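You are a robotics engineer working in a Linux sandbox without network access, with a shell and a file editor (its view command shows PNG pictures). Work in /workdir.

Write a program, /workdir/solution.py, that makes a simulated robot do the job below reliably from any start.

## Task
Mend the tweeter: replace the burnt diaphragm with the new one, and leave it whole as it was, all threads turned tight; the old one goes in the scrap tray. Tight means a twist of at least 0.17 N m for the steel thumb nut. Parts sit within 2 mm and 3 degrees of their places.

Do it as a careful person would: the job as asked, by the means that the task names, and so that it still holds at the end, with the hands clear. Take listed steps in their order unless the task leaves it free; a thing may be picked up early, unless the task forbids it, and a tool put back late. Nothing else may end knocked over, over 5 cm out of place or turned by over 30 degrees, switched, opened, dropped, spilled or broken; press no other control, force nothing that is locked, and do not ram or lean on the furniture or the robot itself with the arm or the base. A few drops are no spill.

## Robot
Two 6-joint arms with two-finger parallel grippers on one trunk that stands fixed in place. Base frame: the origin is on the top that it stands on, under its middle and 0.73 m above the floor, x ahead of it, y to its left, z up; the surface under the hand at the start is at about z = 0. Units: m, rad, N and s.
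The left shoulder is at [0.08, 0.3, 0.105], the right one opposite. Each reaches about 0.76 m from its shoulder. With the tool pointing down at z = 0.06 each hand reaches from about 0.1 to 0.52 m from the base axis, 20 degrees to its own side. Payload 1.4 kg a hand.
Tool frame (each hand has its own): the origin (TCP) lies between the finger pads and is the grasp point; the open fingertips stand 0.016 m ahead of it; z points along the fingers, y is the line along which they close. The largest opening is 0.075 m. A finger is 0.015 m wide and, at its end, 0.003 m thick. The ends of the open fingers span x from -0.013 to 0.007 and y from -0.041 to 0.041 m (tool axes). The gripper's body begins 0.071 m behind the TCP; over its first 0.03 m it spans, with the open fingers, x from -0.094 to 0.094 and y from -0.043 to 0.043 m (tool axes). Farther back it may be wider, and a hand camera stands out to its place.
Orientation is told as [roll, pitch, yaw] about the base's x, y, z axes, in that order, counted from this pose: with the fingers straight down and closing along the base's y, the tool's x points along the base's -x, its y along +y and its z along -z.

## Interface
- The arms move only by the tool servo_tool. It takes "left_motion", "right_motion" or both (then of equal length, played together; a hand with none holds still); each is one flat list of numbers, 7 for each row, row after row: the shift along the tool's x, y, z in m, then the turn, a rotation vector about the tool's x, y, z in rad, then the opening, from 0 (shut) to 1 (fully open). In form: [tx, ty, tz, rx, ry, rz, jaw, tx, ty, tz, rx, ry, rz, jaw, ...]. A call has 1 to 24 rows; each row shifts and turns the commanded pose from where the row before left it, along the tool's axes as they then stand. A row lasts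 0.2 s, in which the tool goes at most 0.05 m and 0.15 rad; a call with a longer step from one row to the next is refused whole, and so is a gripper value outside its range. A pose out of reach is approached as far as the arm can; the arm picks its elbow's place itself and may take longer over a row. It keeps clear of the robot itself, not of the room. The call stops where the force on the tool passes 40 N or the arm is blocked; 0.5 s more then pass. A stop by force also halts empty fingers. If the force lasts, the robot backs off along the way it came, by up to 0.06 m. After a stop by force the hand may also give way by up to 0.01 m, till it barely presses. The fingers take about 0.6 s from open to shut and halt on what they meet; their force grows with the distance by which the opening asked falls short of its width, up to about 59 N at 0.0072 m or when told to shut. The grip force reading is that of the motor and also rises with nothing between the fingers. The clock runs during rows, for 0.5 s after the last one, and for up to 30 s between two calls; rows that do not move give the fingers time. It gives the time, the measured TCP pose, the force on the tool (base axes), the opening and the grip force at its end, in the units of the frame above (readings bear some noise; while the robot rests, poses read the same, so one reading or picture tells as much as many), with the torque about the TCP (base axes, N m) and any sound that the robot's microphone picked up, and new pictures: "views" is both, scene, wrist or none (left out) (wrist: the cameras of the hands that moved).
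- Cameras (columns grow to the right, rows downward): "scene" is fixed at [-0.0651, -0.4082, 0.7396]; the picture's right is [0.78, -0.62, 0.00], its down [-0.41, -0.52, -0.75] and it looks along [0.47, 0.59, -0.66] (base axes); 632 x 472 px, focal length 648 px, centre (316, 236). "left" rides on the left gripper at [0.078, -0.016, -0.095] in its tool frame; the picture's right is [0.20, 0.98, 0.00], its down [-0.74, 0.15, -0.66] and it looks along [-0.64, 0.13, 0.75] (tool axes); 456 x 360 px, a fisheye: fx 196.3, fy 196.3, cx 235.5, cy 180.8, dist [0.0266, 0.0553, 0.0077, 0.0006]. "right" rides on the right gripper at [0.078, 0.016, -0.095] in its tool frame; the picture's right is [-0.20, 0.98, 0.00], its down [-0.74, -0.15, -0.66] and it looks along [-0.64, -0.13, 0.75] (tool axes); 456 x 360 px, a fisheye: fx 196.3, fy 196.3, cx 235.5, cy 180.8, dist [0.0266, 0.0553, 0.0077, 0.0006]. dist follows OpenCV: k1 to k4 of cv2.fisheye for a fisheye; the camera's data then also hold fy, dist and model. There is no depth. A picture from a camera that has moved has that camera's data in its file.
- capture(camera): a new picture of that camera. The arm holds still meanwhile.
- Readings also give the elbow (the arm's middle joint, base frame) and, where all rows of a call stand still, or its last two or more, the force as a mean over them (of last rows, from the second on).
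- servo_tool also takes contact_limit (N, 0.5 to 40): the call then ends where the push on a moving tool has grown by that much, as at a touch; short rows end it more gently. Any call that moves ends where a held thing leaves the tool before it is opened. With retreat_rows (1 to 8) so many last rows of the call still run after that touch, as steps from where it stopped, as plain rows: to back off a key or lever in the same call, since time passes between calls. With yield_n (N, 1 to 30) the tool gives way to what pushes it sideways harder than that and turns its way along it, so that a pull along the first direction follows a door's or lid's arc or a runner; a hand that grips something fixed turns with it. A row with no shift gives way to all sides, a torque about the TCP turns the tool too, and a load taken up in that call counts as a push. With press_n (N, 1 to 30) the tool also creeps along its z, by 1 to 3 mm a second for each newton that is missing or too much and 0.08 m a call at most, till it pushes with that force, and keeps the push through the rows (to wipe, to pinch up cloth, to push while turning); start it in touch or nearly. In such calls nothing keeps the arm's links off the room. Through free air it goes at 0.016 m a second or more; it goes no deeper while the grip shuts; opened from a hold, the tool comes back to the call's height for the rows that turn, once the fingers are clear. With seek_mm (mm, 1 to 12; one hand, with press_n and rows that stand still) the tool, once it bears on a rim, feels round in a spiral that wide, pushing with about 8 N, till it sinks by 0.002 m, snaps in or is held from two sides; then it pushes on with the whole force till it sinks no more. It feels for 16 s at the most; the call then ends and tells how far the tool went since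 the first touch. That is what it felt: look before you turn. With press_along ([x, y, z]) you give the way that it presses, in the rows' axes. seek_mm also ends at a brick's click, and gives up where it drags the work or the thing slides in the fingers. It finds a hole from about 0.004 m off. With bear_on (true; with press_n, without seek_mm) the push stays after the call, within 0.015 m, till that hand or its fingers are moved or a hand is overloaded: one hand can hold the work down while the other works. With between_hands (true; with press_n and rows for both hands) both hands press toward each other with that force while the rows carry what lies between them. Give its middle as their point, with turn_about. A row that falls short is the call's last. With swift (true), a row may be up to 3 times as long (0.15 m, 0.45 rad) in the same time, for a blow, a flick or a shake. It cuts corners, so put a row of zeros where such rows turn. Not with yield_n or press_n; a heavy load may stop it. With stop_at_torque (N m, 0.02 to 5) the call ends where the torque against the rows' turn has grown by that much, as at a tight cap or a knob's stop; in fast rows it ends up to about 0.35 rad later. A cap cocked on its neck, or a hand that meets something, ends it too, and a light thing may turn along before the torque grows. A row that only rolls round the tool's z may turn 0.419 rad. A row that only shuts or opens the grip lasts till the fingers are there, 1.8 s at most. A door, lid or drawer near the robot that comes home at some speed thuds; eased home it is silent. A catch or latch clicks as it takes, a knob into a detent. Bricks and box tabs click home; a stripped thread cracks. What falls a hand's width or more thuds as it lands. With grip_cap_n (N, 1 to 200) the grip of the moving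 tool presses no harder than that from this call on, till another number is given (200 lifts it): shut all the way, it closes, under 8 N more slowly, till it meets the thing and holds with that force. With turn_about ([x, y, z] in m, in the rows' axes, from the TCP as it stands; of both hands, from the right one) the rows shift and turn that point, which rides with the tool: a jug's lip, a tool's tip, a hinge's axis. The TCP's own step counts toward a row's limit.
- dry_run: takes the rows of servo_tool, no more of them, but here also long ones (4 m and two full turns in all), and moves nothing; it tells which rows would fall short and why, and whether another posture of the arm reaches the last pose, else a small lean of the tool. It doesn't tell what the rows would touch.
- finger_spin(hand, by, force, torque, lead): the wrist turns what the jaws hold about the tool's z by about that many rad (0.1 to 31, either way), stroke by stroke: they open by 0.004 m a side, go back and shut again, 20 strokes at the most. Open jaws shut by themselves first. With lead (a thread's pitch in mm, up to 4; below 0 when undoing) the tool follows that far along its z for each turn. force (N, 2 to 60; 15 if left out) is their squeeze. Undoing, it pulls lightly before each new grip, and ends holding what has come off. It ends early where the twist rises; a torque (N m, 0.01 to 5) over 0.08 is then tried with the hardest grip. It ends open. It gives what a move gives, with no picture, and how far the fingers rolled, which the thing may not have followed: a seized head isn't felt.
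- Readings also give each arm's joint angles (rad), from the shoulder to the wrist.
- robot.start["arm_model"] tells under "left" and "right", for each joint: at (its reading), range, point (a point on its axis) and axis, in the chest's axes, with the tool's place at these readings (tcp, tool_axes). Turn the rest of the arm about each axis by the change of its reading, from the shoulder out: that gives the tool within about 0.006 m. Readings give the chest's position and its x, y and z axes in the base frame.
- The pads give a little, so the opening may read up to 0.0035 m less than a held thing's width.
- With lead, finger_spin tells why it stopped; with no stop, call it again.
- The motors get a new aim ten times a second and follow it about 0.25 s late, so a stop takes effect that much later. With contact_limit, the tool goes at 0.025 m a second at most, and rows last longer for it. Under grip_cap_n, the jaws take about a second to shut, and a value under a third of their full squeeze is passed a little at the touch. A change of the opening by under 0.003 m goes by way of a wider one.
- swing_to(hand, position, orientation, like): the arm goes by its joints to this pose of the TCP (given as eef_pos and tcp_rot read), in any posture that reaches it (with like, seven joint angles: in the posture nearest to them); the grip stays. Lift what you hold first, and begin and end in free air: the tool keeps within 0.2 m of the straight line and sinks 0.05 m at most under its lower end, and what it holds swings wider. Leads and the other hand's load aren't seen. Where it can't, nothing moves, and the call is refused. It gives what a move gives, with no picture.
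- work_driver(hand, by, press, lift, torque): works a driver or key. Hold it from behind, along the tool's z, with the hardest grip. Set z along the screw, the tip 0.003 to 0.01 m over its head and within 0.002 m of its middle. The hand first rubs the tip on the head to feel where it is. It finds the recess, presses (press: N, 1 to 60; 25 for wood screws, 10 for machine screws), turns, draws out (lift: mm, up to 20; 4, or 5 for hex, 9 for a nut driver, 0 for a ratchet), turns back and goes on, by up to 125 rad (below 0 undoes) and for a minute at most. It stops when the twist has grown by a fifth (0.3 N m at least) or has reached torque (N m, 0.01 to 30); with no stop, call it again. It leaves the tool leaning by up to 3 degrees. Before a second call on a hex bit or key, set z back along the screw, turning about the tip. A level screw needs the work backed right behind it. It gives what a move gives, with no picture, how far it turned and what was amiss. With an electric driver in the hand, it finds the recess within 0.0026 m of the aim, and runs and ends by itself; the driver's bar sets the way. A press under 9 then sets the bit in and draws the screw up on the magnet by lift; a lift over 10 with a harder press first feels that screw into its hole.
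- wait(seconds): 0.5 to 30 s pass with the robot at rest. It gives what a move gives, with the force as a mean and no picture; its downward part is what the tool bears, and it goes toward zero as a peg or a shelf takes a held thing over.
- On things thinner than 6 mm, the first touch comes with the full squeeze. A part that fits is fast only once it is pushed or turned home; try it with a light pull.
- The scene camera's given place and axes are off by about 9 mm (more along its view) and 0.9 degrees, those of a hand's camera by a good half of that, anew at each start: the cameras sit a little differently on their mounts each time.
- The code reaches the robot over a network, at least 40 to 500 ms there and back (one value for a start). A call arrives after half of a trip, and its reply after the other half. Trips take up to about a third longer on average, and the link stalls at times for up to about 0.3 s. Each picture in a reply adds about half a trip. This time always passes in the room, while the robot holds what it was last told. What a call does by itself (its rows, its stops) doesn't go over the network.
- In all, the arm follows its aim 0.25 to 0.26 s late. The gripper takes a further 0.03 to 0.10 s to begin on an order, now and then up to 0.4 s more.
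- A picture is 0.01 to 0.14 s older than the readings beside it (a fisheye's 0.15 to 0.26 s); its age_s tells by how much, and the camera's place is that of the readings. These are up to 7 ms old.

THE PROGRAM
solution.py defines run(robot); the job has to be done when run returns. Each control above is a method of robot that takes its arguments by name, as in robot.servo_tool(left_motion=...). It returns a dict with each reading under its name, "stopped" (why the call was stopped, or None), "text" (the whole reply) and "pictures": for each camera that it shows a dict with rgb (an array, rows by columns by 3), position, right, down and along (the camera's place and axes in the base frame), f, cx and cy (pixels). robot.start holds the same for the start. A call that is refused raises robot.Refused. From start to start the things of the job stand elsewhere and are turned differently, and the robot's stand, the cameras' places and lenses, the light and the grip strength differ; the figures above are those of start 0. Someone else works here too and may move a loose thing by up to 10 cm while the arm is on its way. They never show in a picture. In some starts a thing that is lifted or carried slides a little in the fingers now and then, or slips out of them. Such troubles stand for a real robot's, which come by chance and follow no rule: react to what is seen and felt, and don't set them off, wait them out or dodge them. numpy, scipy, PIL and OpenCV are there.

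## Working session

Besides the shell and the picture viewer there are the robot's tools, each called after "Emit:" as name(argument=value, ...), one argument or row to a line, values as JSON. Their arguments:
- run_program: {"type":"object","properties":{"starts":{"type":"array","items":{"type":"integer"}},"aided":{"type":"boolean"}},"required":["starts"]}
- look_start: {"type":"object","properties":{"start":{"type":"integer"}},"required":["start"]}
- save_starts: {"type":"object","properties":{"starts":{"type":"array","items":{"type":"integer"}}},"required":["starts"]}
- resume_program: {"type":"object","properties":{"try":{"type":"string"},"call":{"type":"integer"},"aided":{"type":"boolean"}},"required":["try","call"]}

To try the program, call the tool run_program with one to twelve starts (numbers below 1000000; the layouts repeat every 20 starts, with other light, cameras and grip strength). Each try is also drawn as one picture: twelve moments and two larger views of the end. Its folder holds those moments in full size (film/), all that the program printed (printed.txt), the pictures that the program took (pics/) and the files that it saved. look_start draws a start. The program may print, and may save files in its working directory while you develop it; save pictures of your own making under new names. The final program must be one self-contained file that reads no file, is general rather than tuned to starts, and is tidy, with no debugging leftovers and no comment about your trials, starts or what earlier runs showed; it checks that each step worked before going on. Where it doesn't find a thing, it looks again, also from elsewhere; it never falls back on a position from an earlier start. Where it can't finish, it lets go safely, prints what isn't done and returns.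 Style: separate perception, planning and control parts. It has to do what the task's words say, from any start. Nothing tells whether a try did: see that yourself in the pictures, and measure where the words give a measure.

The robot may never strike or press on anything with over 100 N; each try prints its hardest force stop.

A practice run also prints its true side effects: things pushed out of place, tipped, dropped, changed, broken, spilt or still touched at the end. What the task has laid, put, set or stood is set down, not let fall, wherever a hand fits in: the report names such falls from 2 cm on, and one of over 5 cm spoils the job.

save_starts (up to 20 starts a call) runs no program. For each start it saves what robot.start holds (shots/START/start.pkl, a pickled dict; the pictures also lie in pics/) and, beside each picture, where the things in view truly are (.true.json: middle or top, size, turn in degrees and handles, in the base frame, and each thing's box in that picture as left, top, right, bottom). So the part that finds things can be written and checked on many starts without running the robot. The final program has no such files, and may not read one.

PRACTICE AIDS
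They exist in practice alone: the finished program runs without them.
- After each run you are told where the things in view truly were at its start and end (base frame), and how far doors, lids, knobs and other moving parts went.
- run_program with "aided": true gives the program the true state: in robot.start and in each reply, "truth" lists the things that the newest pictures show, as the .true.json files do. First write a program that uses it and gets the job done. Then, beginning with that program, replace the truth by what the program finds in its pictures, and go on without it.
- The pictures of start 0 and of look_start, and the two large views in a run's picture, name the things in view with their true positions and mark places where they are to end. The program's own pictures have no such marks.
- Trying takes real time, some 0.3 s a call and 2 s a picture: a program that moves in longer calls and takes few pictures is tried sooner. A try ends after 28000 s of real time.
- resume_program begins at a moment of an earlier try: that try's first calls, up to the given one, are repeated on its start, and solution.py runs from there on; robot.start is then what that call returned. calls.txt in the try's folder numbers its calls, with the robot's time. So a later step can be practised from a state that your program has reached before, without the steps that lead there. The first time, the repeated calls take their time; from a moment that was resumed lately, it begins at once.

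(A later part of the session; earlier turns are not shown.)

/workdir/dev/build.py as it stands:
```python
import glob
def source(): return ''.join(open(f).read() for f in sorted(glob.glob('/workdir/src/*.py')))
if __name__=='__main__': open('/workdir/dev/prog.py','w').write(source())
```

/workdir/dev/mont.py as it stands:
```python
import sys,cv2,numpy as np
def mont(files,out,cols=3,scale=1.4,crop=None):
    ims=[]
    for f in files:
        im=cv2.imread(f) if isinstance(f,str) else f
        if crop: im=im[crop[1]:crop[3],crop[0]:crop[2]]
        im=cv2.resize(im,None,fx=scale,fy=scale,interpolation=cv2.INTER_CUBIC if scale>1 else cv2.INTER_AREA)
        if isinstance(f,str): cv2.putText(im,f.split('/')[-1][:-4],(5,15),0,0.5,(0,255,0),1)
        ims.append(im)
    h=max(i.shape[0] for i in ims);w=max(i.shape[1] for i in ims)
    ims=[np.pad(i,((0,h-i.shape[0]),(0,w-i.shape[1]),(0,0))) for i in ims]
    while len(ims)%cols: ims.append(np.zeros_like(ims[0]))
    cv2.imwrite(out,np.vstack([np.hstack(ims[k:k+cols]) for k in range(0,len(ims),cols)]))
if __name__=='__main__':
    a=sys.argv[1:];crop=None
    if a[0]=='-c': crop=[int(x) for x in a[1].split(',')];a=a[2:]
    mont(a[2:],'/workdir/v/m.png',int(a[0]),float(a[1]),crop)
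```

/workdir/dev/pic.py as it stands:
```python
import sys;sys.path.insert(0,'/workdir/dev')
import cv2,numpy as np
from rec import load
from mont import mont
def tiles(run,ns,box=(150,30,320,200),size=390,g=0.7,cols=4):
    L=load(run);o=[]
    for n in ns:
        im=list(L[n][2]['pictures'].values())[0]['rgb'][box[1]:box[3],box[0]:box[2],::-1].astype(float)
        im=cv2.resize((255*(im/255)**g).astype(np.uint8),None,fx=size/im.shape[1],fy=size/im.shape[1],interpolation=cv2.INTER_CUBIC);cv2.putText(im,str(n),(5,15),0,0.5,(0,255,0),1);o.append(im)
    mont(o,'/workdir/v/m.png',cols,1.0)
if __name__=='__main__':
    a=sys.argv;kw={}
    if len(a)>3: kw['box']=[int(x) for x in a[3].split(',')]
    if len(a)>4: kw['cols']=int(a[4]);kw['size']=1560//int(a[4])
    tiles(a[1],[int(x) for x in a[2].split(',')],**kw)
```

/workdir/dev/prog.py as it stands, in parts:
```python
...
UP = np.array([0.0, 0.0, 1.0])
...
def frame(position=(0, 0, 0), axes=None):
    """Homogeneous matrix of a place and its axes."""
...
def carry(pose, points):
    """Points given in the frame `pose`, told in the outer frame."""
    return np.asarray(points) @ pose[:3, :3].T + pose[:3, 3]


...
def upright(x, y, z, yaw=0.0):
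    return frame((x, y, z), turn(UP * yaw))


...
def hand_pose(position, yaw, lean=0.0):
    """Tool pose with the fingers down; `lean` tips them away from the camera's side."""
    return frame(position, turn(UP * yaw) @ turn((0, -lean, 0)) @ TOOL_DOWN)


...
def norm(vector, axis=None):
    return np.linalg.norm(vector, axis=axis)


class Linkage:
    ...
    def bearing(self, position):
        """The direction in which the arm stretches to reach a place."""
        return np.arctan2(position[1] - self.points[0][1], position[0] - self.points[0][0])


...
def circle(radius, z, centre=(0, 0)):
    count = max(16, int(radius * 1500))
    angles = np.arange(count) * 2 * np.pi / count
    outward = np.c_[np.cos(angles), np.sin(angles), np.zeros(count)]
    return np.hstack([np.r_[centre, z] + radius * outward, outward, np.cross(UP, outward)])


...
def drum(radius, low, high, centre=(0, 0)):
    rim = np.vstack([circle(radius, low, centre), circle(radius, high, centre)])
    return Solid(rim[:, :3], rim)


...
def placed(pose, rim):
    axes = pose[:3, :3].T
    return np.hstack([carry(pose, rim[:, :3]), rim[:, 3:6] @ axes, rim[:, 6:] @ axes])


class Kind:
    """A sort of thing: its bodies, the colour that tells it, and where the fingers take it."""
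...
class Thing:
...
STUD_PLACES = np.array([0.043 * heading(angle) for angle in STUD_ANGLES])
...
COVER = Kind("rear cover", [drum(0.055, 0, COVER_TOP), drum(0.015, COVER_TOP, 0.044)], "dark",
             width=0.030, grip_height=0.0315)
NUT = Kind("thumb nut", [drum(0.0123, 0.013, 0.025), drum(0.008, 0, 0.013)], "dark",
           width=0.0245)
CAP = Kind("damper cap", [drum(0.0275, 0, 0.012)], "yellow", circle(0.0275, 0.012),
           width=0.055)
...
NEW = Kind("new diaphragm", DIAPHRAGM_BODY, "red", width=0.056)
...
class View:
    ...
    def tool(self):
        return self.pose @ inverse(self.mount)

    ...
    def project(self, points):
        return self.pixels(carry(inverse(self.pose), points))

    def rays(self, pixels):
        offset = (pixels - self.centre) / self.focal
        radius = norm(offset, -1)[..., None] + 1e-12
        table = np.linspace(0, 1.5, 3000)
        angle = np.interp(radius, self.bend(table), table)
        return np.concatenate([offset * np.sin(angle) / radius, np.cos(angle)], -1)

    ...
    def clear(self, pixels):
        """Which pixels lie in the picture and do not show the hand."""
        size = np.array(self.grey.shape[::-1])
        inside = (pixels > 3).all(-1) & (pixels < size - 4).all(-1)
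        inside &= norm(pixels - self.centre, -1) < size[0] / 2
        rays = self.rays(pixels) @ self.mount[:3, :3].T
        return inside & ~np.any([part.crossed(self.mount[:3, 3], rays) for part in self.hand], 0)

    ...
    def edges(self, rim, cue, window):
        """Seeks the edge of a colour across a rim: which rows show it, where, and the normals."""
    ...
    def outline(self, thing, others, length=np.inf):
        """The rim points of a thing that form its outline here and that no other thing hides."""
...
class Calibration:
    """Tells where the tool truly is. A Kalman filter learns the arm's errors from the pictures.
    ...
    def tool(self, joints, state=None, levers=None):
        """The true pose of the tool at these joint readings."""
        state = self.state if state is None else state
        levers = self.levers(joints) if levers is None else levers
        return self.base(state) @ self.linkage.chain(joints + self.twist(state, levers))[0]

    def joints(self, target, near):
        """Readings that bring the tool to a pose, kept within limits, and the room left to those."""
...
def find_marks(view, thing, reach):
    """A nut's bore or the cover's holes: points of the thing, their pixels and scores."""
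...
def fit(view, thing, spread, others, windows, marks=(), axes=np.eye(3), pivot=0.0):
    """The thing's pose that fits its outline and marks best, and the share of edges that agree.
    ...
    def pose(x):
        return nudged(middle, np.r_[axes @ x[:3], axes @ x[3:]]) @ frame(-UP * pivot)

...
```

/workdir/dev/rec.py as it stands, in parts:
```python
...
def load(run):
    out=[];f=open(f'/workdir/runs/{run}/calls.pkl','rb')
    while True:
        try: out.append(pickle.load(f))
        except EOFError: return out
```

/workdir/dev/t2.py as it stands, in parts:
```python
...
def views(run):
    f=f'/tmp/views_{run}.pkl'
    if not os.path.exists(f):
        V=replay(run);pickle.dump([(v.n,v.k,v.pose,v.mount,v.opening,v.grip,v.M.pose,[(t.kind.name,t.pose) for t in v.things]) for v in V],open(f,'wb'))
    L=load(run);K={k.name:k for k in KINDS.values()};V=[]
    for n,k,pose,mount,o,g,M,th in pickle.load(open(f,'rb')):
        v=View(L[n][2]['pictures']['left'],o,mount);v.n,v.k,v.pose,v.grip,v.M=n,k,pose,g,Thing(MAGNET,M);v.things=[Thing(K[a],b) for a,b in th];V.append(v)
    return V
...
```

View /workdir/start0/pics/000_scene.png

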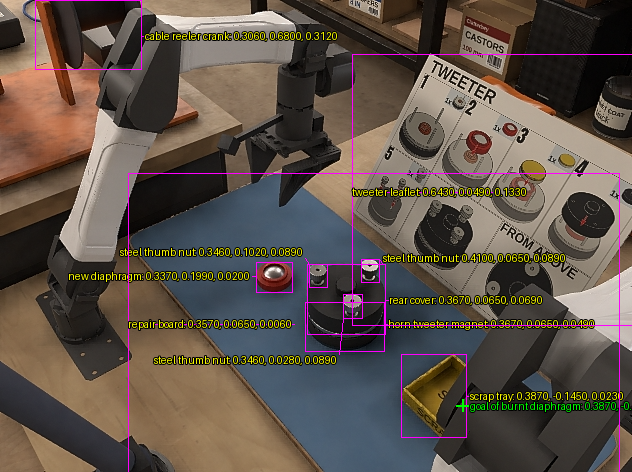

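```bash
cd /workdir; python3 - <<'E'
import sys;sys.path.insert(0,'dev')
from rec import load
L=load('008_start0')
print(len(L),[n for n,l in enumerate(L) if l[0]=='capture'])
E
tail -50 runs/008_start0/log.txt | cut -c1-190; ls runs/008_start0
```

```text
294 [2, 4, 6, 8, 10, 12, 14, 16, 18, 31, 33, 37, 39, 41, 55, 57, 61, 63, 65, 81, 83, 87, 89, 91, 93, 95, 97, 99, 101, 103, 105, 107, 109, 111, 115, 118, 120, 122, 124, 128, 130, 134, 137, 139, 141, 143, 145, 148, 151, 153, 160, 163, 165, 167, 169, 171, 173, 176, 179, 181, 183, 186, 188, 194, 197, 199, 201, 203, 206, 212, 215, 218, 220, 227, 230, 232, 234, 236, 242, 248, 251, 254, 256, 264, 267, 269, 271, 275, 277, 279, 281, 283, 285, 287, 289, 291, 293]
    look #269 93 0 0.09 jump [-0.1  0.7  0.2  0.1 -0.   0.1] at [406.1 287.9 136.9]
      rear cover [0.405, 0.288, 0.113] -54.0 2 [0.089, 0.138]
#270 servo  t517.3 w4 o0.0291 g34.2 F[-1.5, 1.2, -2.8] T[0.0, -0.06, 0.02]  
     at [369.3  67.2 138.2] tilt [10.5 -7.9] yaw -0.65 lag [-2.3 -2.3  7.1 -0.7 -0.8 -0.3] q5 1.17 q7 0.04
    look #271 122 0 0.09 jump [ 0.4  0.5  0.1  0.  -0.   0.1] at [368.9  66.9 138. ]
#272 servo  t518.9 w2 o0.0291 g34.4 F[2.5, -2.0, -1.0] T[0.02, -0.04, -0.02]  
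     at [367.   63.9 134.8] tilt [10.7 -8.5] yaw -0.66 lag [-2.2 -1.2  9.5 -0.9 -1.3 -0.1] q5 1.15 q7 0.04
#273 servo  t520.0 w2 o0.0291 g35.1 F[1.1, -0.6, -1.7] T[-0.01, -0.01, 0.0]  
     at [366.3  64.2 137.3] tilt [11.2 -8.8] yaw -0.66 lag [-1.6 -0.4  9.1 -0.8 -1.3  0. ] q5 1.14 q7 0.04
#274 servo  t521.2 w2 o0.0291 g35.2 F[1.2, -1.8, -1.8] T[0.03, 0.01, 0.0]  
     at [366.7  65.  137.4] tilt [11.2 -8.8] yaw -0.66 lag [-1.3 -0.4  8.6 -0.7 -1.3  0.1] q5 1.14 q7 0.04
SETTLE [-2.3 -2.1 -1.1 -0.7 -0.8 -0.3] [ 0.   1.1  2.2 -0.2 -0.5  0.1] [ 0.7  0.8 -0.3  0.1  0.   0.2] [ 0.3  0.  -0.4  0.1  0.   0.1]
    look #275 119 0 0.11 jump [-0.  -0.2 -0.2  0.   0.  -0. ] at [365.8  64.3 137.1]
      rear cover [0.365, 0.064, 0.114] -90.0 1 [0.092, 0.137]
#276 servo  t523.2 w2 o0.0291 g34.9 F[4.1, -2.8, 0.5] T[0.04, 0.03, 0.03]  
     at [367.   64.3 129.1] tilt [11.4 -8.6] yaw -0.66 lag [-1.3  0.3  7.5 -0.7 -1.1  0.1] q5 1.11 q7 0.04
      rear cover [0.366, 0.065, 0.106] -90.0 0 [0.084, 0.129]
    look #277 120 0 0.12 jump [ 0.3 -0.2  0.6 -0.1 -0.1 -0. ] at [366.6  64.4 128.8]
#278 servo  t525.1 w3 o0.0291 g34.7 F[-3.0, 1.2, -2.6] T[-0.01, -0.1, 0.05]  
     at [366.9  65.6 118.1] tilt [11.2 -8.4] yaw -0.65 lag [-1.2 -0.3  9.4 -0.9 -1.2  0. ] q5 1.07 q7 0.04
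      rear cover [0.365, 0.066, 0.095] -90.0 1 [0.072, 0.117]
    look #279 115 0 0.11 jump [ 0.1  0.1 -0.2  0.   0.   0. ] at [365.9  65.2 117.5]
#280 servo  t526.8 w2 o0.0291 g34.7 F[5.2, -3.7, 0.0] T[0.06, 0.05, 0.01]  
     at [366.9  64.7 114.5] tilt [11.3 -8.5] yaw -0.66 lag [-1.1  0.   9.  -1.1 -1.2 -0.1] q5 1.05 q7 0.04
      rear cover [0.366, 0.065, 0.091] -90.0 0 [0.069, 0.114]
    look #281 116 0 0.13 jump [-0.   0.1 -0.2  0.   0.   0. ] at [366.6  64.6 114.3]
#282 servo  t528.5 w2 o0.0291 g35.3 F[0.8, -2.0, -1.7] T[0.01, -0.01, 0.03]  
     at [367.   64.2 110.7] tilt [11.2 -8.8] yaw -0.66 lag [-1.1  0.9  8.3 -0.9 -1.3 -0.1] q5 1.03 q7 0.04
      rear cover [0.366, 0.064, 0.088] -90.0 1 [0.065, 0.111]
    look #283 115 0 0.10 jump [-0.4 -0.3 -0.1  0.   0.  -0.1] at [366.5  63.7 110.8]
#284 servo  t530.1 w2 o0.0291 g35.3 F[2.1, -1.5, -0.7] T[0.02, 0.04, -0.01]  
     at [367.2  64.3 107.1] tilt [11.2 -8.9] yaw -0.66 lag [-1.3  1.6  8.1 -0.7 -1.2 -0.1] q5 1.02 q7 0.04
      rear cover [0.366, 0.064, 0.084] -90.0 1 [0.062, 0.107]
    look #285 114 0 0.14 jump [-0.5 -0.6 -0.2  0.   0.  -0.2] at [366.8  63.9 107.2]
#286 servo  t531.8 w3 o0.0291 g34.7 F[1.0, -1.3, -1.1] T[-0.03, -0.03, 0.03]  
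     at [367.1  65.  105.1] tilt [11.5 -8.6] yaw -0.66 lag [-1.5  1.7  7.  -0.7 -0.9  0. ] q5 1.01 q7 0.04
      rear cover [0.367, 0.066, 0.082] -90.0 0 [0.06, 0.104]
    look #287 115 0 0.11 jump [ 0.1 -0.4 -0.2 -0.   0.  -0. ] at [367.2  65.3 105.1]
#288 servo  t533.7 w3 o0.0291 g34.7 F[2.5, -2.5, -1.3] T[0.04, 0.0, 0.01]  
     at [367.6  65.1  99. ] tilt [11.5 -8.9] yaw -0.66 lag [-2.1  1.6  7.9 -0.4 -0.7 -0. ] q5 0.98 q7 0.04
      rear cover [0.366, 0.065, 0.076] -90.0 0 [0.054, 0.099]
    look #289 116 0 0.10 jump [-0.4 -0.7 -0.2  0.   0.  -0.2] at [366.9  64.8  99.1]
#290 servo  t535.5 w3 o0.0291 g34.9 F[0.7, -0.7, -1.6] T[0.02, 0.0, 0.0]  
     at [367.2  64.5  98.2] tilt [11.4 -8.9] yaw -0.66 lag [-2.3  2.1  4.6 -0.2 -0.4  0.1] q5 0.98 q7 0.04
      rear cover [0.366, 0.065, 0.076] -90.0 0 [0.053, 0.098]
    look #291 116 0 0.10 jump [-0.2 -0.5  0.  -0.  -0.  -0.1] at [366.9  64.8  98.6]
#292 servo  t537.4 w4 o0.0291 g34.3 F[2.3, -1.5, 3.7] T[-0.05, 0.14, 0.0]  
     at [367.1  64.6  95.8] tilt [11.5 -8.9] yaw -0.66 lag [-2.4  2.5 -1.4  0.1 -0.2  0.1] q5 0.97 q7 0.04
      rear cover [0.366, 0.065, 0.073] -90.0 1 [0.051, 0.096]
    look #293 118 0 0.11 jump [-0.2 -0.4  0.2 -0.  -0.  -0.1] at [366.8  64.7  96.1]
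calls.pkl
calls.txt
film
film.png
log.txt
pics
printed.txt
solution.py
```

```bash
cd /workdir; python3 - <<'E'
import sys;sys.path.insert(0,'dev')
from rec import load
import cv2,numpy as np
L=load('009_start4')
im=L[0][2]['pictures']['scene']['rgb'][40:330,340:632,::-1]
cv2.imwrite('v/a.png',cv2.resize(im,None,fx=3,fy=3,interpolation=cv2.INTER_CUBIC))
L=load('008_start0')
for t in L[0][2]['truth']: print(t)
E
python3 dev/pic.py 008_start0 234,236,242,256,264,275,281,293 130,20,340,230 4
```

```text
{'name': 'new diaphragm', 'centre': [0.337, 0.199, 0.02], 'size': [0.056, 0.056, 0.018], 'yaw': 57.0, 'tilt': 0, 'foot_top_z': [0.011, 0.029]}
{'name': 'rear cover', 'centre': [0.367, 0.065, 0.069], 'size': [0.108, 0.11, 0.044], 'yaw': -90.0, 'tilt': 0, 'foot_top_z': [0.047, 0.091]}
{'name': 'steel thumb nut', 'centre': [0.41, 0.065, 0.089], 'size': [0.025, 0.025, 0.025], 'yaw': -90.0, 'tilt': 0, 'foot_top_z': [0.076, 0.101]}
{'name': 'steel thumb nut', 'centre': [0.346, 0.102, 0.089], 'size': [0.025, 0.025, 0.025], 'yaw': -90.0, 'tilt': 0, 'foot_top_z': [0.076, 0.101]}
{'name': 'steel thumb nut', 'centre': [0.346, 0.028, 0.089], 'size': [0.025, 0.025, 0.025], 'yaw': -90.0, 'tilt': 0, 'foot_top_z': [0.076, 0.101]}
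{'name': 'scrap tray', 'top': [0.387, -0.145, 0.015], 'size': [0.112, 0.088], 'yaw': -90.0}
{'name': 'scrap tray', 'centre': [0.387, -0.145, 0.023], 'size': [0.12, 0.096, 0.024], 'yaw': -90.0, 'tilt': 0, 'foot_top_z': [0.011, 0.035]}
{'name': 'horn tweeter magnet', 'centre': [0.367, 0.065, 0.049], 'size': [0.112, 0.112, 0.076], 'yaw': -90.0, 'tilt': 0, 'foot_top_z': [0.011, 0.088]}
{'name': 'repair board', 'centre': [0.357, 0.065, 0.006], 'size': [0.74, 0.33, 0.011], 'yaw': -90.0, 'tilt': 0, 'foot_top_z': [0.0, 0.011]}
{'name': 'tweeter leaflet', 'centre': [0.643, 0.049, 0.133], 'size': [0.42, 0.193, 0.265], 'yaw': -91.0, 'tilt': 0, 'foot_top_z': [0.0, 0.265]}
{'name': 'flight case left latch', 'centre': [0.488, -0.617, -0.015], 'handles': [[0.472, -0.62, -0.03]], 'moves': 'turns', 'axis': [-1.0, 0.0, 0.0], 'pivot': [0.495, -0.62, -0.03], 'now': 0.0, 'shut_open': [0.0, 70.0]}
{'name': 'cable reeler crank', 'centre': [0.306, 0.68, 0.312], 'handles': [[0.438, 0.68, 0.385]], 'moves': 'turns', 'axis': [-1.0, 0.0, 0.0], 'pivot': [0.3, 0.68, 0.31], 'now': 0.0, 'shut_open': [0.0, 360.0]}
```

View /workdir/v/a.png

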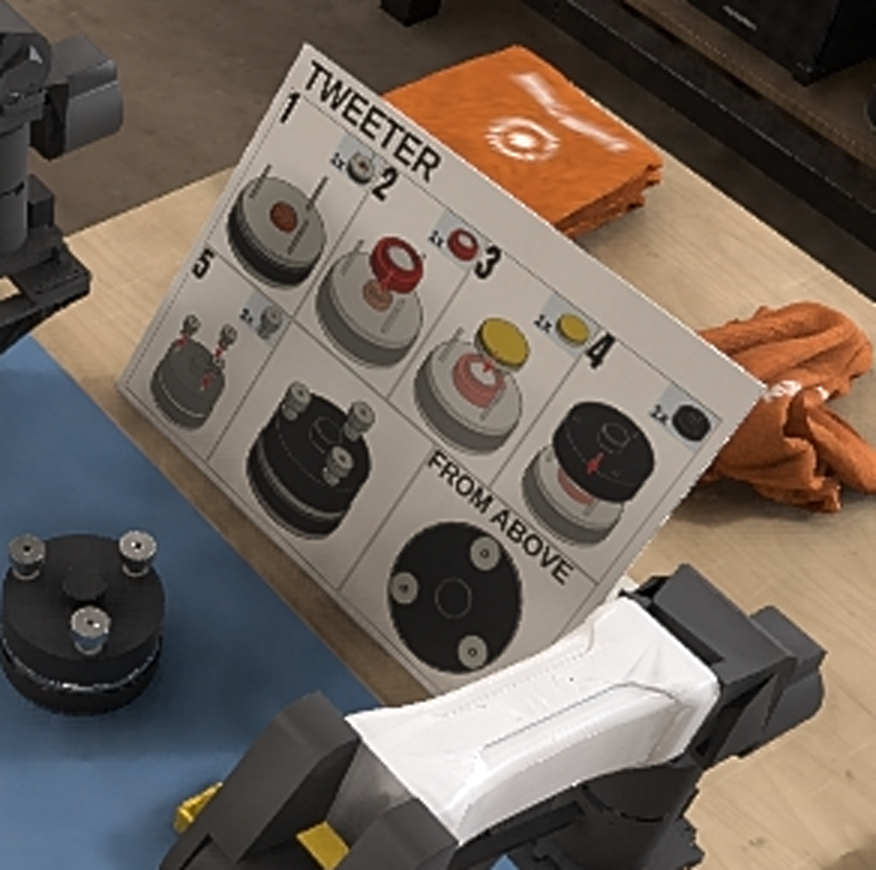

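View /workdir/v/m.png

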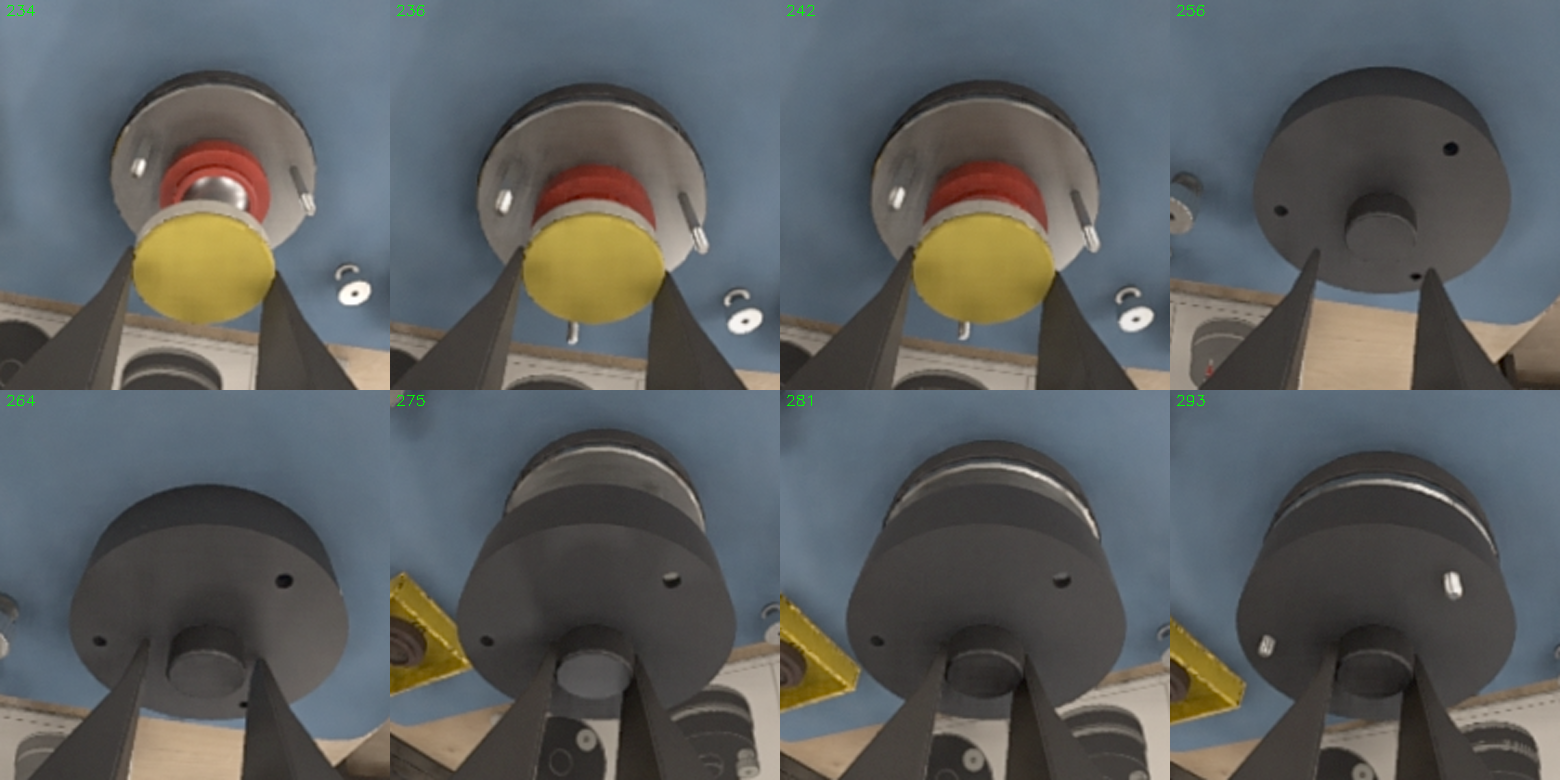

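```bash
cd /workdir; cat dev/tq.py; for r in 007_start2 007_start3; do echo $r; python3 - <<E
import sys,re;sys.path.insert(0,'dev')
from rec import load
import numpy as np
from scipy.spatial.transform import Rotation
L=load('$r');N=None
out=[]
for n,(nm,kw,r) in enumerate(L):
    if nm!='servo_tool' or n<20: continue
    p=np.array(r['left_eef_pos']);T=[t for t in r.get('truth',[]) if 'nut' in t['name']]
    t=min(T,key=lambda t:np.linalg.norm(np.array(t['centre'][:2])-p[:2]))
    out.append(f"{n}:{kw.get('stop_at_torque','')} y{np.degrees(r['left_tcp_rot'][2]):.0f} n{t['yaw']:.0f} T{r['left_ft_torque'][2]} g{r['left_grip_force']:.0f} {(r['stopped'] or '')[:60]}")
print(' | '.join(out[8:32]));print(' | '.join(out[-8:]))
E
done
python3 dev/build.py; python3 - <<'E'
import sys;sys.path.insert(0,'dev')
from prog import *
from rec import load
S=load('009_start4')[0][2];c=Calibration(S);print(c.linkage.limits.round(2))
for P in ((0.387,-0.145),(0.42,-0.2),(0.367,0.065),(0.25,0.3),(0.22,0.3),(0.48,0.4)):
    for lean in (0.1,0.2,0.3,0.42,0.55,0.7):
        b=c.linkage.bearing(P);ok=[z for z in np.arange(0.02,0.3,0.005) if c.joints(hand_pose((*P,z),b,lean),c.linkage.home)[1]>0.03]
        print(P,lean,(round(ok[0],3),round(ok[-1],3)) if ok else None,end='; ')
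    print()
E
```

```text
import sys,re
t=open(f'/workdir/runs/{sys.argv[1]}/log.txt').read()
for m in re.finditer(r'#(\d+) servo (\{.*?\})? ?t\S+ w\d+ o(\S+) g(\S+) F\[(.*?)\] T\[(.*?)\](.*)\n +(\w*) at \[(.*?)\] tilt.*? yaw (\S+) lag.*\n +NUT \[.*?\] (\S+)',t):
    print(m[1],m[2] or '',m[8],'g',m[4],'Tz',m[6].split(', ')[2],'yaw %.1f'%(float(m[10])*57.3),'nut',m[11],' '.join(m[9].split()[:2]),m[7][:60].strip(),end=' | ' if not m[2] else '\n')
print()
007_start2
28: y18 n-39 T-0.07 g16  | 29: y-18 n-74 T0.09 g15  | 30: y-20 n-76 T0.04 g16  | 31: y-22 n-78 T0.09 g16  | 32: y-24 n-81 T0.04 g15  | 33: y-27 n-83 T0.07 g15  | 34: y-29 n-85 T0.09 g16  | 35: y-31 n-87 T0.07 g16  | 36: y-33 n-89 T0.06 g15  | 37: y-36 n-90 T0.08 g15  | 38: y-38 n-90 T0.06 g14  | 39: y-40 n-90 T0.04 g13  | 40: y-42 n-92 T0.06 g14  | 41: y-45 n-94 T0.08 g14  | 42: y-47 n-95 T0.08 g14  | 43: y-49 n-97 T0.13 g14  | 44: y-51 n-99 T0.15 g13  | 45: y-53 n-101 T0.12 g14  | 46: y-56 n-103 T0.1 g14  | 47: y-58 n-104 T0.17 g14  | 49: y-57 n-104 T-0.02 g14  | 50: y-56 n-104 T-0.15 g13  | 51: y-54 n-102 T-0.17 g13  | 52: y-52 n-100 T-0.09 g14 
59: y-35 n-83 T-0.03 g14  | 60: y-33 n-81 T-0.1 g14  | 61: y-30 n-78 T-0.1 g13  | 62: y-28 n-76 T-0.06 g14  | 63: y18 n-30 T-0.08 g14  | 64:0.1 y-48 n-96 T-0.02 g13 stopped in row 18 (left hand): the torque grew by the amount | 65:0.2 y-60 n-106 T-0.07 g13 stopped in row 4 (left hand): the torque grew by the amount  | 66:0.3 y-105 n-109 T0.15 g16 
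007_start3
28: y17 n-39 T-0.1 g54  | 29: y-19 n-75 T0.06 g54  | 30: y-22 n-77 T0.05 g54  | 31: y-24 n-79 T0.05 g54  | 32: y-26 n-82 T0.06 g54  | 33: y-29 n-84 T0.08 g54  | 34: y-31 n-86 T0.07 g55  | 35: y-33 n-88 T0.08 g54  | 36: y-36 n-90 T0.1 g54  | 37: y-38 n-92 T0.13 g55  | 38: y-40 n-95 T0.1 g54  | 39: y-42 n-97 T0.15 g54  | 40: y-44 n-99 T0.11 g54  | 41: y-46 n-101 T0.14 g54  | 42: y-49 n-103 T0.15 g54  | 43: y-51 n-105 T0.15 g54  | 44: y-53 n-107 T0.19 g54  | 45: y-55 n-109 T0.2 g55  | 46: y-57 n-112 T0.28 g54  | 47: y-60 n-114 T0.32 g54  | 49: y-60 n-114 T-0.01 g54  | 50: y-59 n-113 T-0.22 g54  | 51: y-57 n-111 T-0.23 g54  | 52: y-54 n-109 T-0.21 g54 
61: y-32 n-87 T-0.1 g54  | 62: y-30 n-85 T-0.07 g54  | 63: y17 n-38 T-0.06 g54  | 64:0.1 y-42 n-96 T-0.09 g54 stopped in row 16 (left hand): the torque grew by the amount | 65:0.2 y-52 n-105 T-0.03 g54 stopped in row 4 (left hand): the torque grew by the amount  | 66:0.3 y-68 n-113 T-0.14 g52 stopped in row 7 (left hand): the torque grew by the amount  | 67:0.45 y-80 n-122 T0.03 g51 stopped in row 5 (left hand): the torque grew by the amount  | 68:0.7 y-107 n-134 T0.42 g55 
[[-2.58  3.02]
 [-1.54  2.06]
 [ 0.03  3.05]
 [-1.54  1.54]
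 [ 0.03  3.11]
 [-2.06  2.06]]
(0.387, -0.145) 0.1 None; (0.387, -0.145) 0.2 None; (0.387, -0.145) 0.3 None; (0.387, -0.145) 0.42 (np.float64(0.02), np.float64(0.065)); (0.387, -0.145) 0.55 (np.float64(0.02), np.float64(0.135)); (0.387, -0.145) 0.7 (np.float64(0.02), np.float64(0.2)); 
(0.42, -0.2) 0.1 None; (0.42, -0.2) 0.2 None; (0.42, -0.2) 0.3 None; (0.42, -0.2) 0.42 None; (0.42, -0.2) 0.55 None; (0.42, -0.2) 0.7 (np.float64(0.02), np.float64(0.09)); 
(0.367, 0.065) 0.1 (np.float64(0.02), np.float64(0.145)); (0.367, 0.065) 0.2 (np.float64(0.02), np.float64(0.175)); (0.367, 0.065) 0.3 (np.float64(0.02), np.float64(0.21)); (0.367, 0.065) 0.42 (np.float64(0.02), np.float64(0.245)); (0.367, 0.065) 0.55 (np.float64(0.02), np.float64(0.285)); (0.367, 0.065) 0.7 (np.float64(0.02), np.float64(0.295)); 
(0.25, 0.3) 0.1 (np.float64(0.02), np.float64(0.18)); (0.25, 0.3) 0.2 (np.float64(0.02), np.float64(0.2)); (0.25, 0.3) 0.3 (np.float64(0.02), np.float64(0.22)); (0.25, 0.3) 0.42 (np.float64(0.02), np.float64(0.245)); (0.25, 0.3) 0.55 (np.float64(0.02), np.float64(0.275)); (0.25, 0.3) 0.7 (np.float64(0.02), np.float64(0.295)); 
(0.22, 0.3) 0.1 (np.float64(0.02), np.float64(0.17)); (0.22, 0.3) 0.2 (np.float64(0.02), np.float64(0.185)); (0.22, 0.3) 0.3 (np.float64(0.02), np.float64(0.205)); (0.22, 0.3) 0.42 (np.float64(0.02), np.float64(0.23)); (0.22, 0.3) 0.55 (np.float64(0.02), np.float64(0.26)); (0.22, 0.3) 0.7 (np.float64(0.02), np.float64(0.295)); 
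(0.48, 0.4) 0.1 (np.float64(0.02), np.float64(0.105)); (0.48, 0.4) 0.2 (np.float64(0.02), np.float64(0.145)); (0.48, 0.4) 0.3 (np.float64(0.02), np.float64(0.18)); (0.48, 0.4) 0.42 (np.float64(0.02), np.float64(0.225)); (0.48, 0.4) 0.55 (np.float64(0.02), np.float64(0.265)); (0.48, 0.4) 0.7 (np.float64(0.02), np.float64(0.295)); 
```

```bash
cd /workdir; ls /tmp/views_*; cat > dev/t3.py <<'E'
from t2 import *
import prog
np.set_printoptions(precision=2,suppress=True,linewidth=170)
from collections import defaultdict
R=defaultdict(list);CAPR=[];NEWR=[]
for run in sys.argv[1:]:
    for v in views(run):
        if v.k<6: continue
        for t in v.things:
            d=norm(t.foot+UP*t.kind.height-v.tool[:3,3])
            if d>0.1 or not v.clear(v.project(t.foot[None]+UP*t.kind.height))[0]: continue
            if t.kind is NUT:
                on=abs(t.foot[2]-0.076)<0.0012;foot=t.foot.copy()
                if on: foot=min(carry(v.M.pose,STUD_PLACES),key=lambda p:norm(p[:2]-t.foot[:2]))*[1,1,0]+UP*0.076
                else: foot=foot+[-0.0001,0.0007,0]
                m=find_marks(v,Thing(NUT,frame(foot)),0.006)
                if not m: continue
                ray=v.pose[:3,:3]@v.rays(m[0][1]);s=(foot-v.eye)[:2]@ray[:2]/(ray[:2]@ray[:2]);P=v.eye+s*ray
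                ang=np.degrees(np.arccos(-ray[2]))
                if ang<20: continue
                R['on' if on else 'held' if v.grip>5 and d<0.015 else 'board'].append(((P[2]-foot[2])*1000,np.cross(ray[:2]/norm(ray[:2]),(P-foot)[:2])*1000,ang,m[0][2]))
            if t.kind is CAP and not any(o.kind is COVER and norm((o.foot-t.foot)[:2])<0.06 for o in v.things):
                on=abs(t.foot[2]-0.059)<0.0012;foot=(v.M.foot+UP*0.048) if on else t.foot+[-0.0001,0.0007,0]
                if not on and t.foot[2]>0.012: continue
                th=Thing(CAP,frame(foot));rim=placed(th.pose,v.outline(th,[]));sh,f,n=v.edges(rim,v.cues['yellow'],4);CAPR.append((v,foot,rim[sh],f,n))
for k,A in R.items(): A=np.array(A);print(k,len(A),np.median(A,0),A.std(0))
from scipy.optimize import least_squares
def res(x): return np.concatenate([((v.project(rim[:,:3]+rim[:,3:6]*x[0]*1e-3+UP*x[1]*1e-3)-f)*n).sum(1) for v,foot,rim,f,n in CAPR])
s=least_squares(res,[0,0],loss='soft_l1',f_scale=0.3);print('cap',len(CAPR),s.x,np.median(abs(s.fun)))
v,foot,rim,f,n=CAPR[0];print(((v.project(rim[:,:3]+rim[:,3:6]*s.x[0]*1e-3+UP*s.x[1]*1e-3)-f)*n).sum(1).round(1))
E
cd dev; python3 t3.py 008_start0 007_start0 007_start6 006_start1 006_start5 006_start13 2>&1 | grep -v Deprec
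```

```text
/tmp/views_006_start1.pkl
/tmp/views_006_start5.pkl
/tmp/views_007_start6.pkl
/tmp/views_008_start0.pkl
/tmp/views_009_start10.pkl
/tmp/views_009_start17.pkl
/tmp/views_009_start18.pkl
/tmp/views_009_start7.pkl
  R['on' if on else 'held' if v.grip>5 and d<0.015 else 'board'].append(((P[2]-foot[2])*1000,np.cross(ray[:2]/norm(ray[:2]),(P-foot)[:2])*1000,ang,m[0][2]))
on 101 [25.29 -0.   51.53  0.78] [0.31 0.23 9.36 0.09]
held 39 [24.56 -0.31 53.77  0.78] [0.58 0.6  1.21 0.09]
board 24 [23.63  0.21 43.1   0.76] [0.42 0.67 8.06 0.1 ]
cap 21 [ 0.4  -1.63] 0.308812452130702
[-0.2 -0.2  0.   0.1  0.1  0.2  0.   0.1  0.2  0.2  0.1  0.1 -0.2 -0.2 -0.2 -0.4 -0.3 -0.5 -0.4 -0.5 -0.4 -0.4 -0.3 -0.2 -0.3 -0.   0.1  0.  -0.   0.1 -0.2 -0.3 -0.2
 -0.3 -0.4 -0.3 -0.4 -0.4 -0.5 -0.3 -0.3]
```

```bash
cd /workdir/dev; cat > t4.py <<'E'
from t2 import *
from scipy.optimize import least_squares
np.set_printoptions(precision=2,suppress=True,linewidth=170)
V=[v for run in ('008_start0','009_start10','009_start17','009_start7') for v in views(run) if v.k>7]
def study(kind,make,x0):
    D=[];K=Kind('x',make(x0),kind.colour)
    for v in V:
        for t in v.things:
            if t.kind is not kind or norm(t.foot-v.tool[:3,3])>0.1 or any(o.kind is COVER and norm((o.foot-t.foot)[:2])<0.06 for o in v.things): continue
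            if kind is NEW and any(o.kind is CAP and norm((o.foot-t.foot)[:2])<0.03 for o in v.things): continue
            z=t.foot[2];z=0.011 if z<0.0125 else 0.047 if abs(z-0.047)<0.0012 else 0.059 if abs(z-0.059)<0.0012 else None
            if z is None: continue
            on=z>0.04 and norm((t.foot-v.M.foot)[:2])<0.003
            th=Thing(K,upright(*(v.M.foot[:2] if on else t.foot[:2]),z));P=fit(v,th,[.01,.01,1e-5,1e-4,1e-4,1e-4],[],(6,3,2))[0];th2=Thing(K,P)
            o=v.outline(th2,[]);idx=np.array([np.flatnonzero((K.outline==r).all(1))[0] for r in o]);sh,f,n=v.edges(placed(P,o),v.cues[kind.colour],2.5)
            D.append((v,th.pose if on else P,on,idx[sh],f,n,len(o)))
    def res(x):
        O=np.vstack([np.vstack([circle(1,0)[:0]]+[s.rim for s in make(x[:len(x0)],x0)])]);out=[]
        for i,(v,P,on,idx,f,n,_) in enumerate(D):
            d=x[len(x0)+2*i:][:2];out+=[((v.project(carry(P,O[idx,:3])+np.r_[d,0]*1e-3)-f)*n).sum(1),d*(1.5 if on else 0.01)]
        return np.concatenate(out)
    s=least_squares(res,np.r_[x0,np.zeros(2*len(D))],loss='soft_l1',f_scale=0.3,diff_step=1e-4,max_nfev=30)
    print(kind.name,len(D),s.x[:len(x0)],np.median(abs(s.fun)),'shown',np.mean([len(d[3])/d[6] for d in D]),'on shifts',np.array([s.x[len(x0)+2*i:][:2] for i,d in enumerate(D) if d[2]]).mean(0))
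class Rim:
    def __init__(s,r,a,b,r0):
        s.rim=np.vstack([circle(r0,a),circle(r0,b)]);s.rim[:,:2]*=r/r0
def d(r,a,b,x0,r0): return drum(r/1e3,a/1e3,b/1e3) if x0 is None else Rim(r/1e3,a/1e3,b/1e3,r0/1e3)
study(CAP,lambda x,x0=None:[d(x[0],x[1],x[2],x0,27.5)],[27.5,9.5,12])
study(NEW,lambda x,x0=None:[d(x[0],x[1],x[2],x0,28),d(x[3],12,x[4],x0,21)],[28,0.01,12,21,18])
v=[v for v in views('008_start0') if v.n in (160,163,165,167,176,181,186)]
E
python3 t4.py; cd ..; python3 dev/pic.py 008_start0 163,165,169,173,179,186,188,201 130,20,340,230 4
```

```text
damper cap 13 [27.7   9.17 10.65] 0.1530318637702358 shown 1.0 on shifts [-0.07  0.27]
new diaphragm 24 [27.94  0.43 11.93 24.8  14.68] 0.1269793820034662 shown 0.9321078676537345 on shifts [-0.18  0.32]
```

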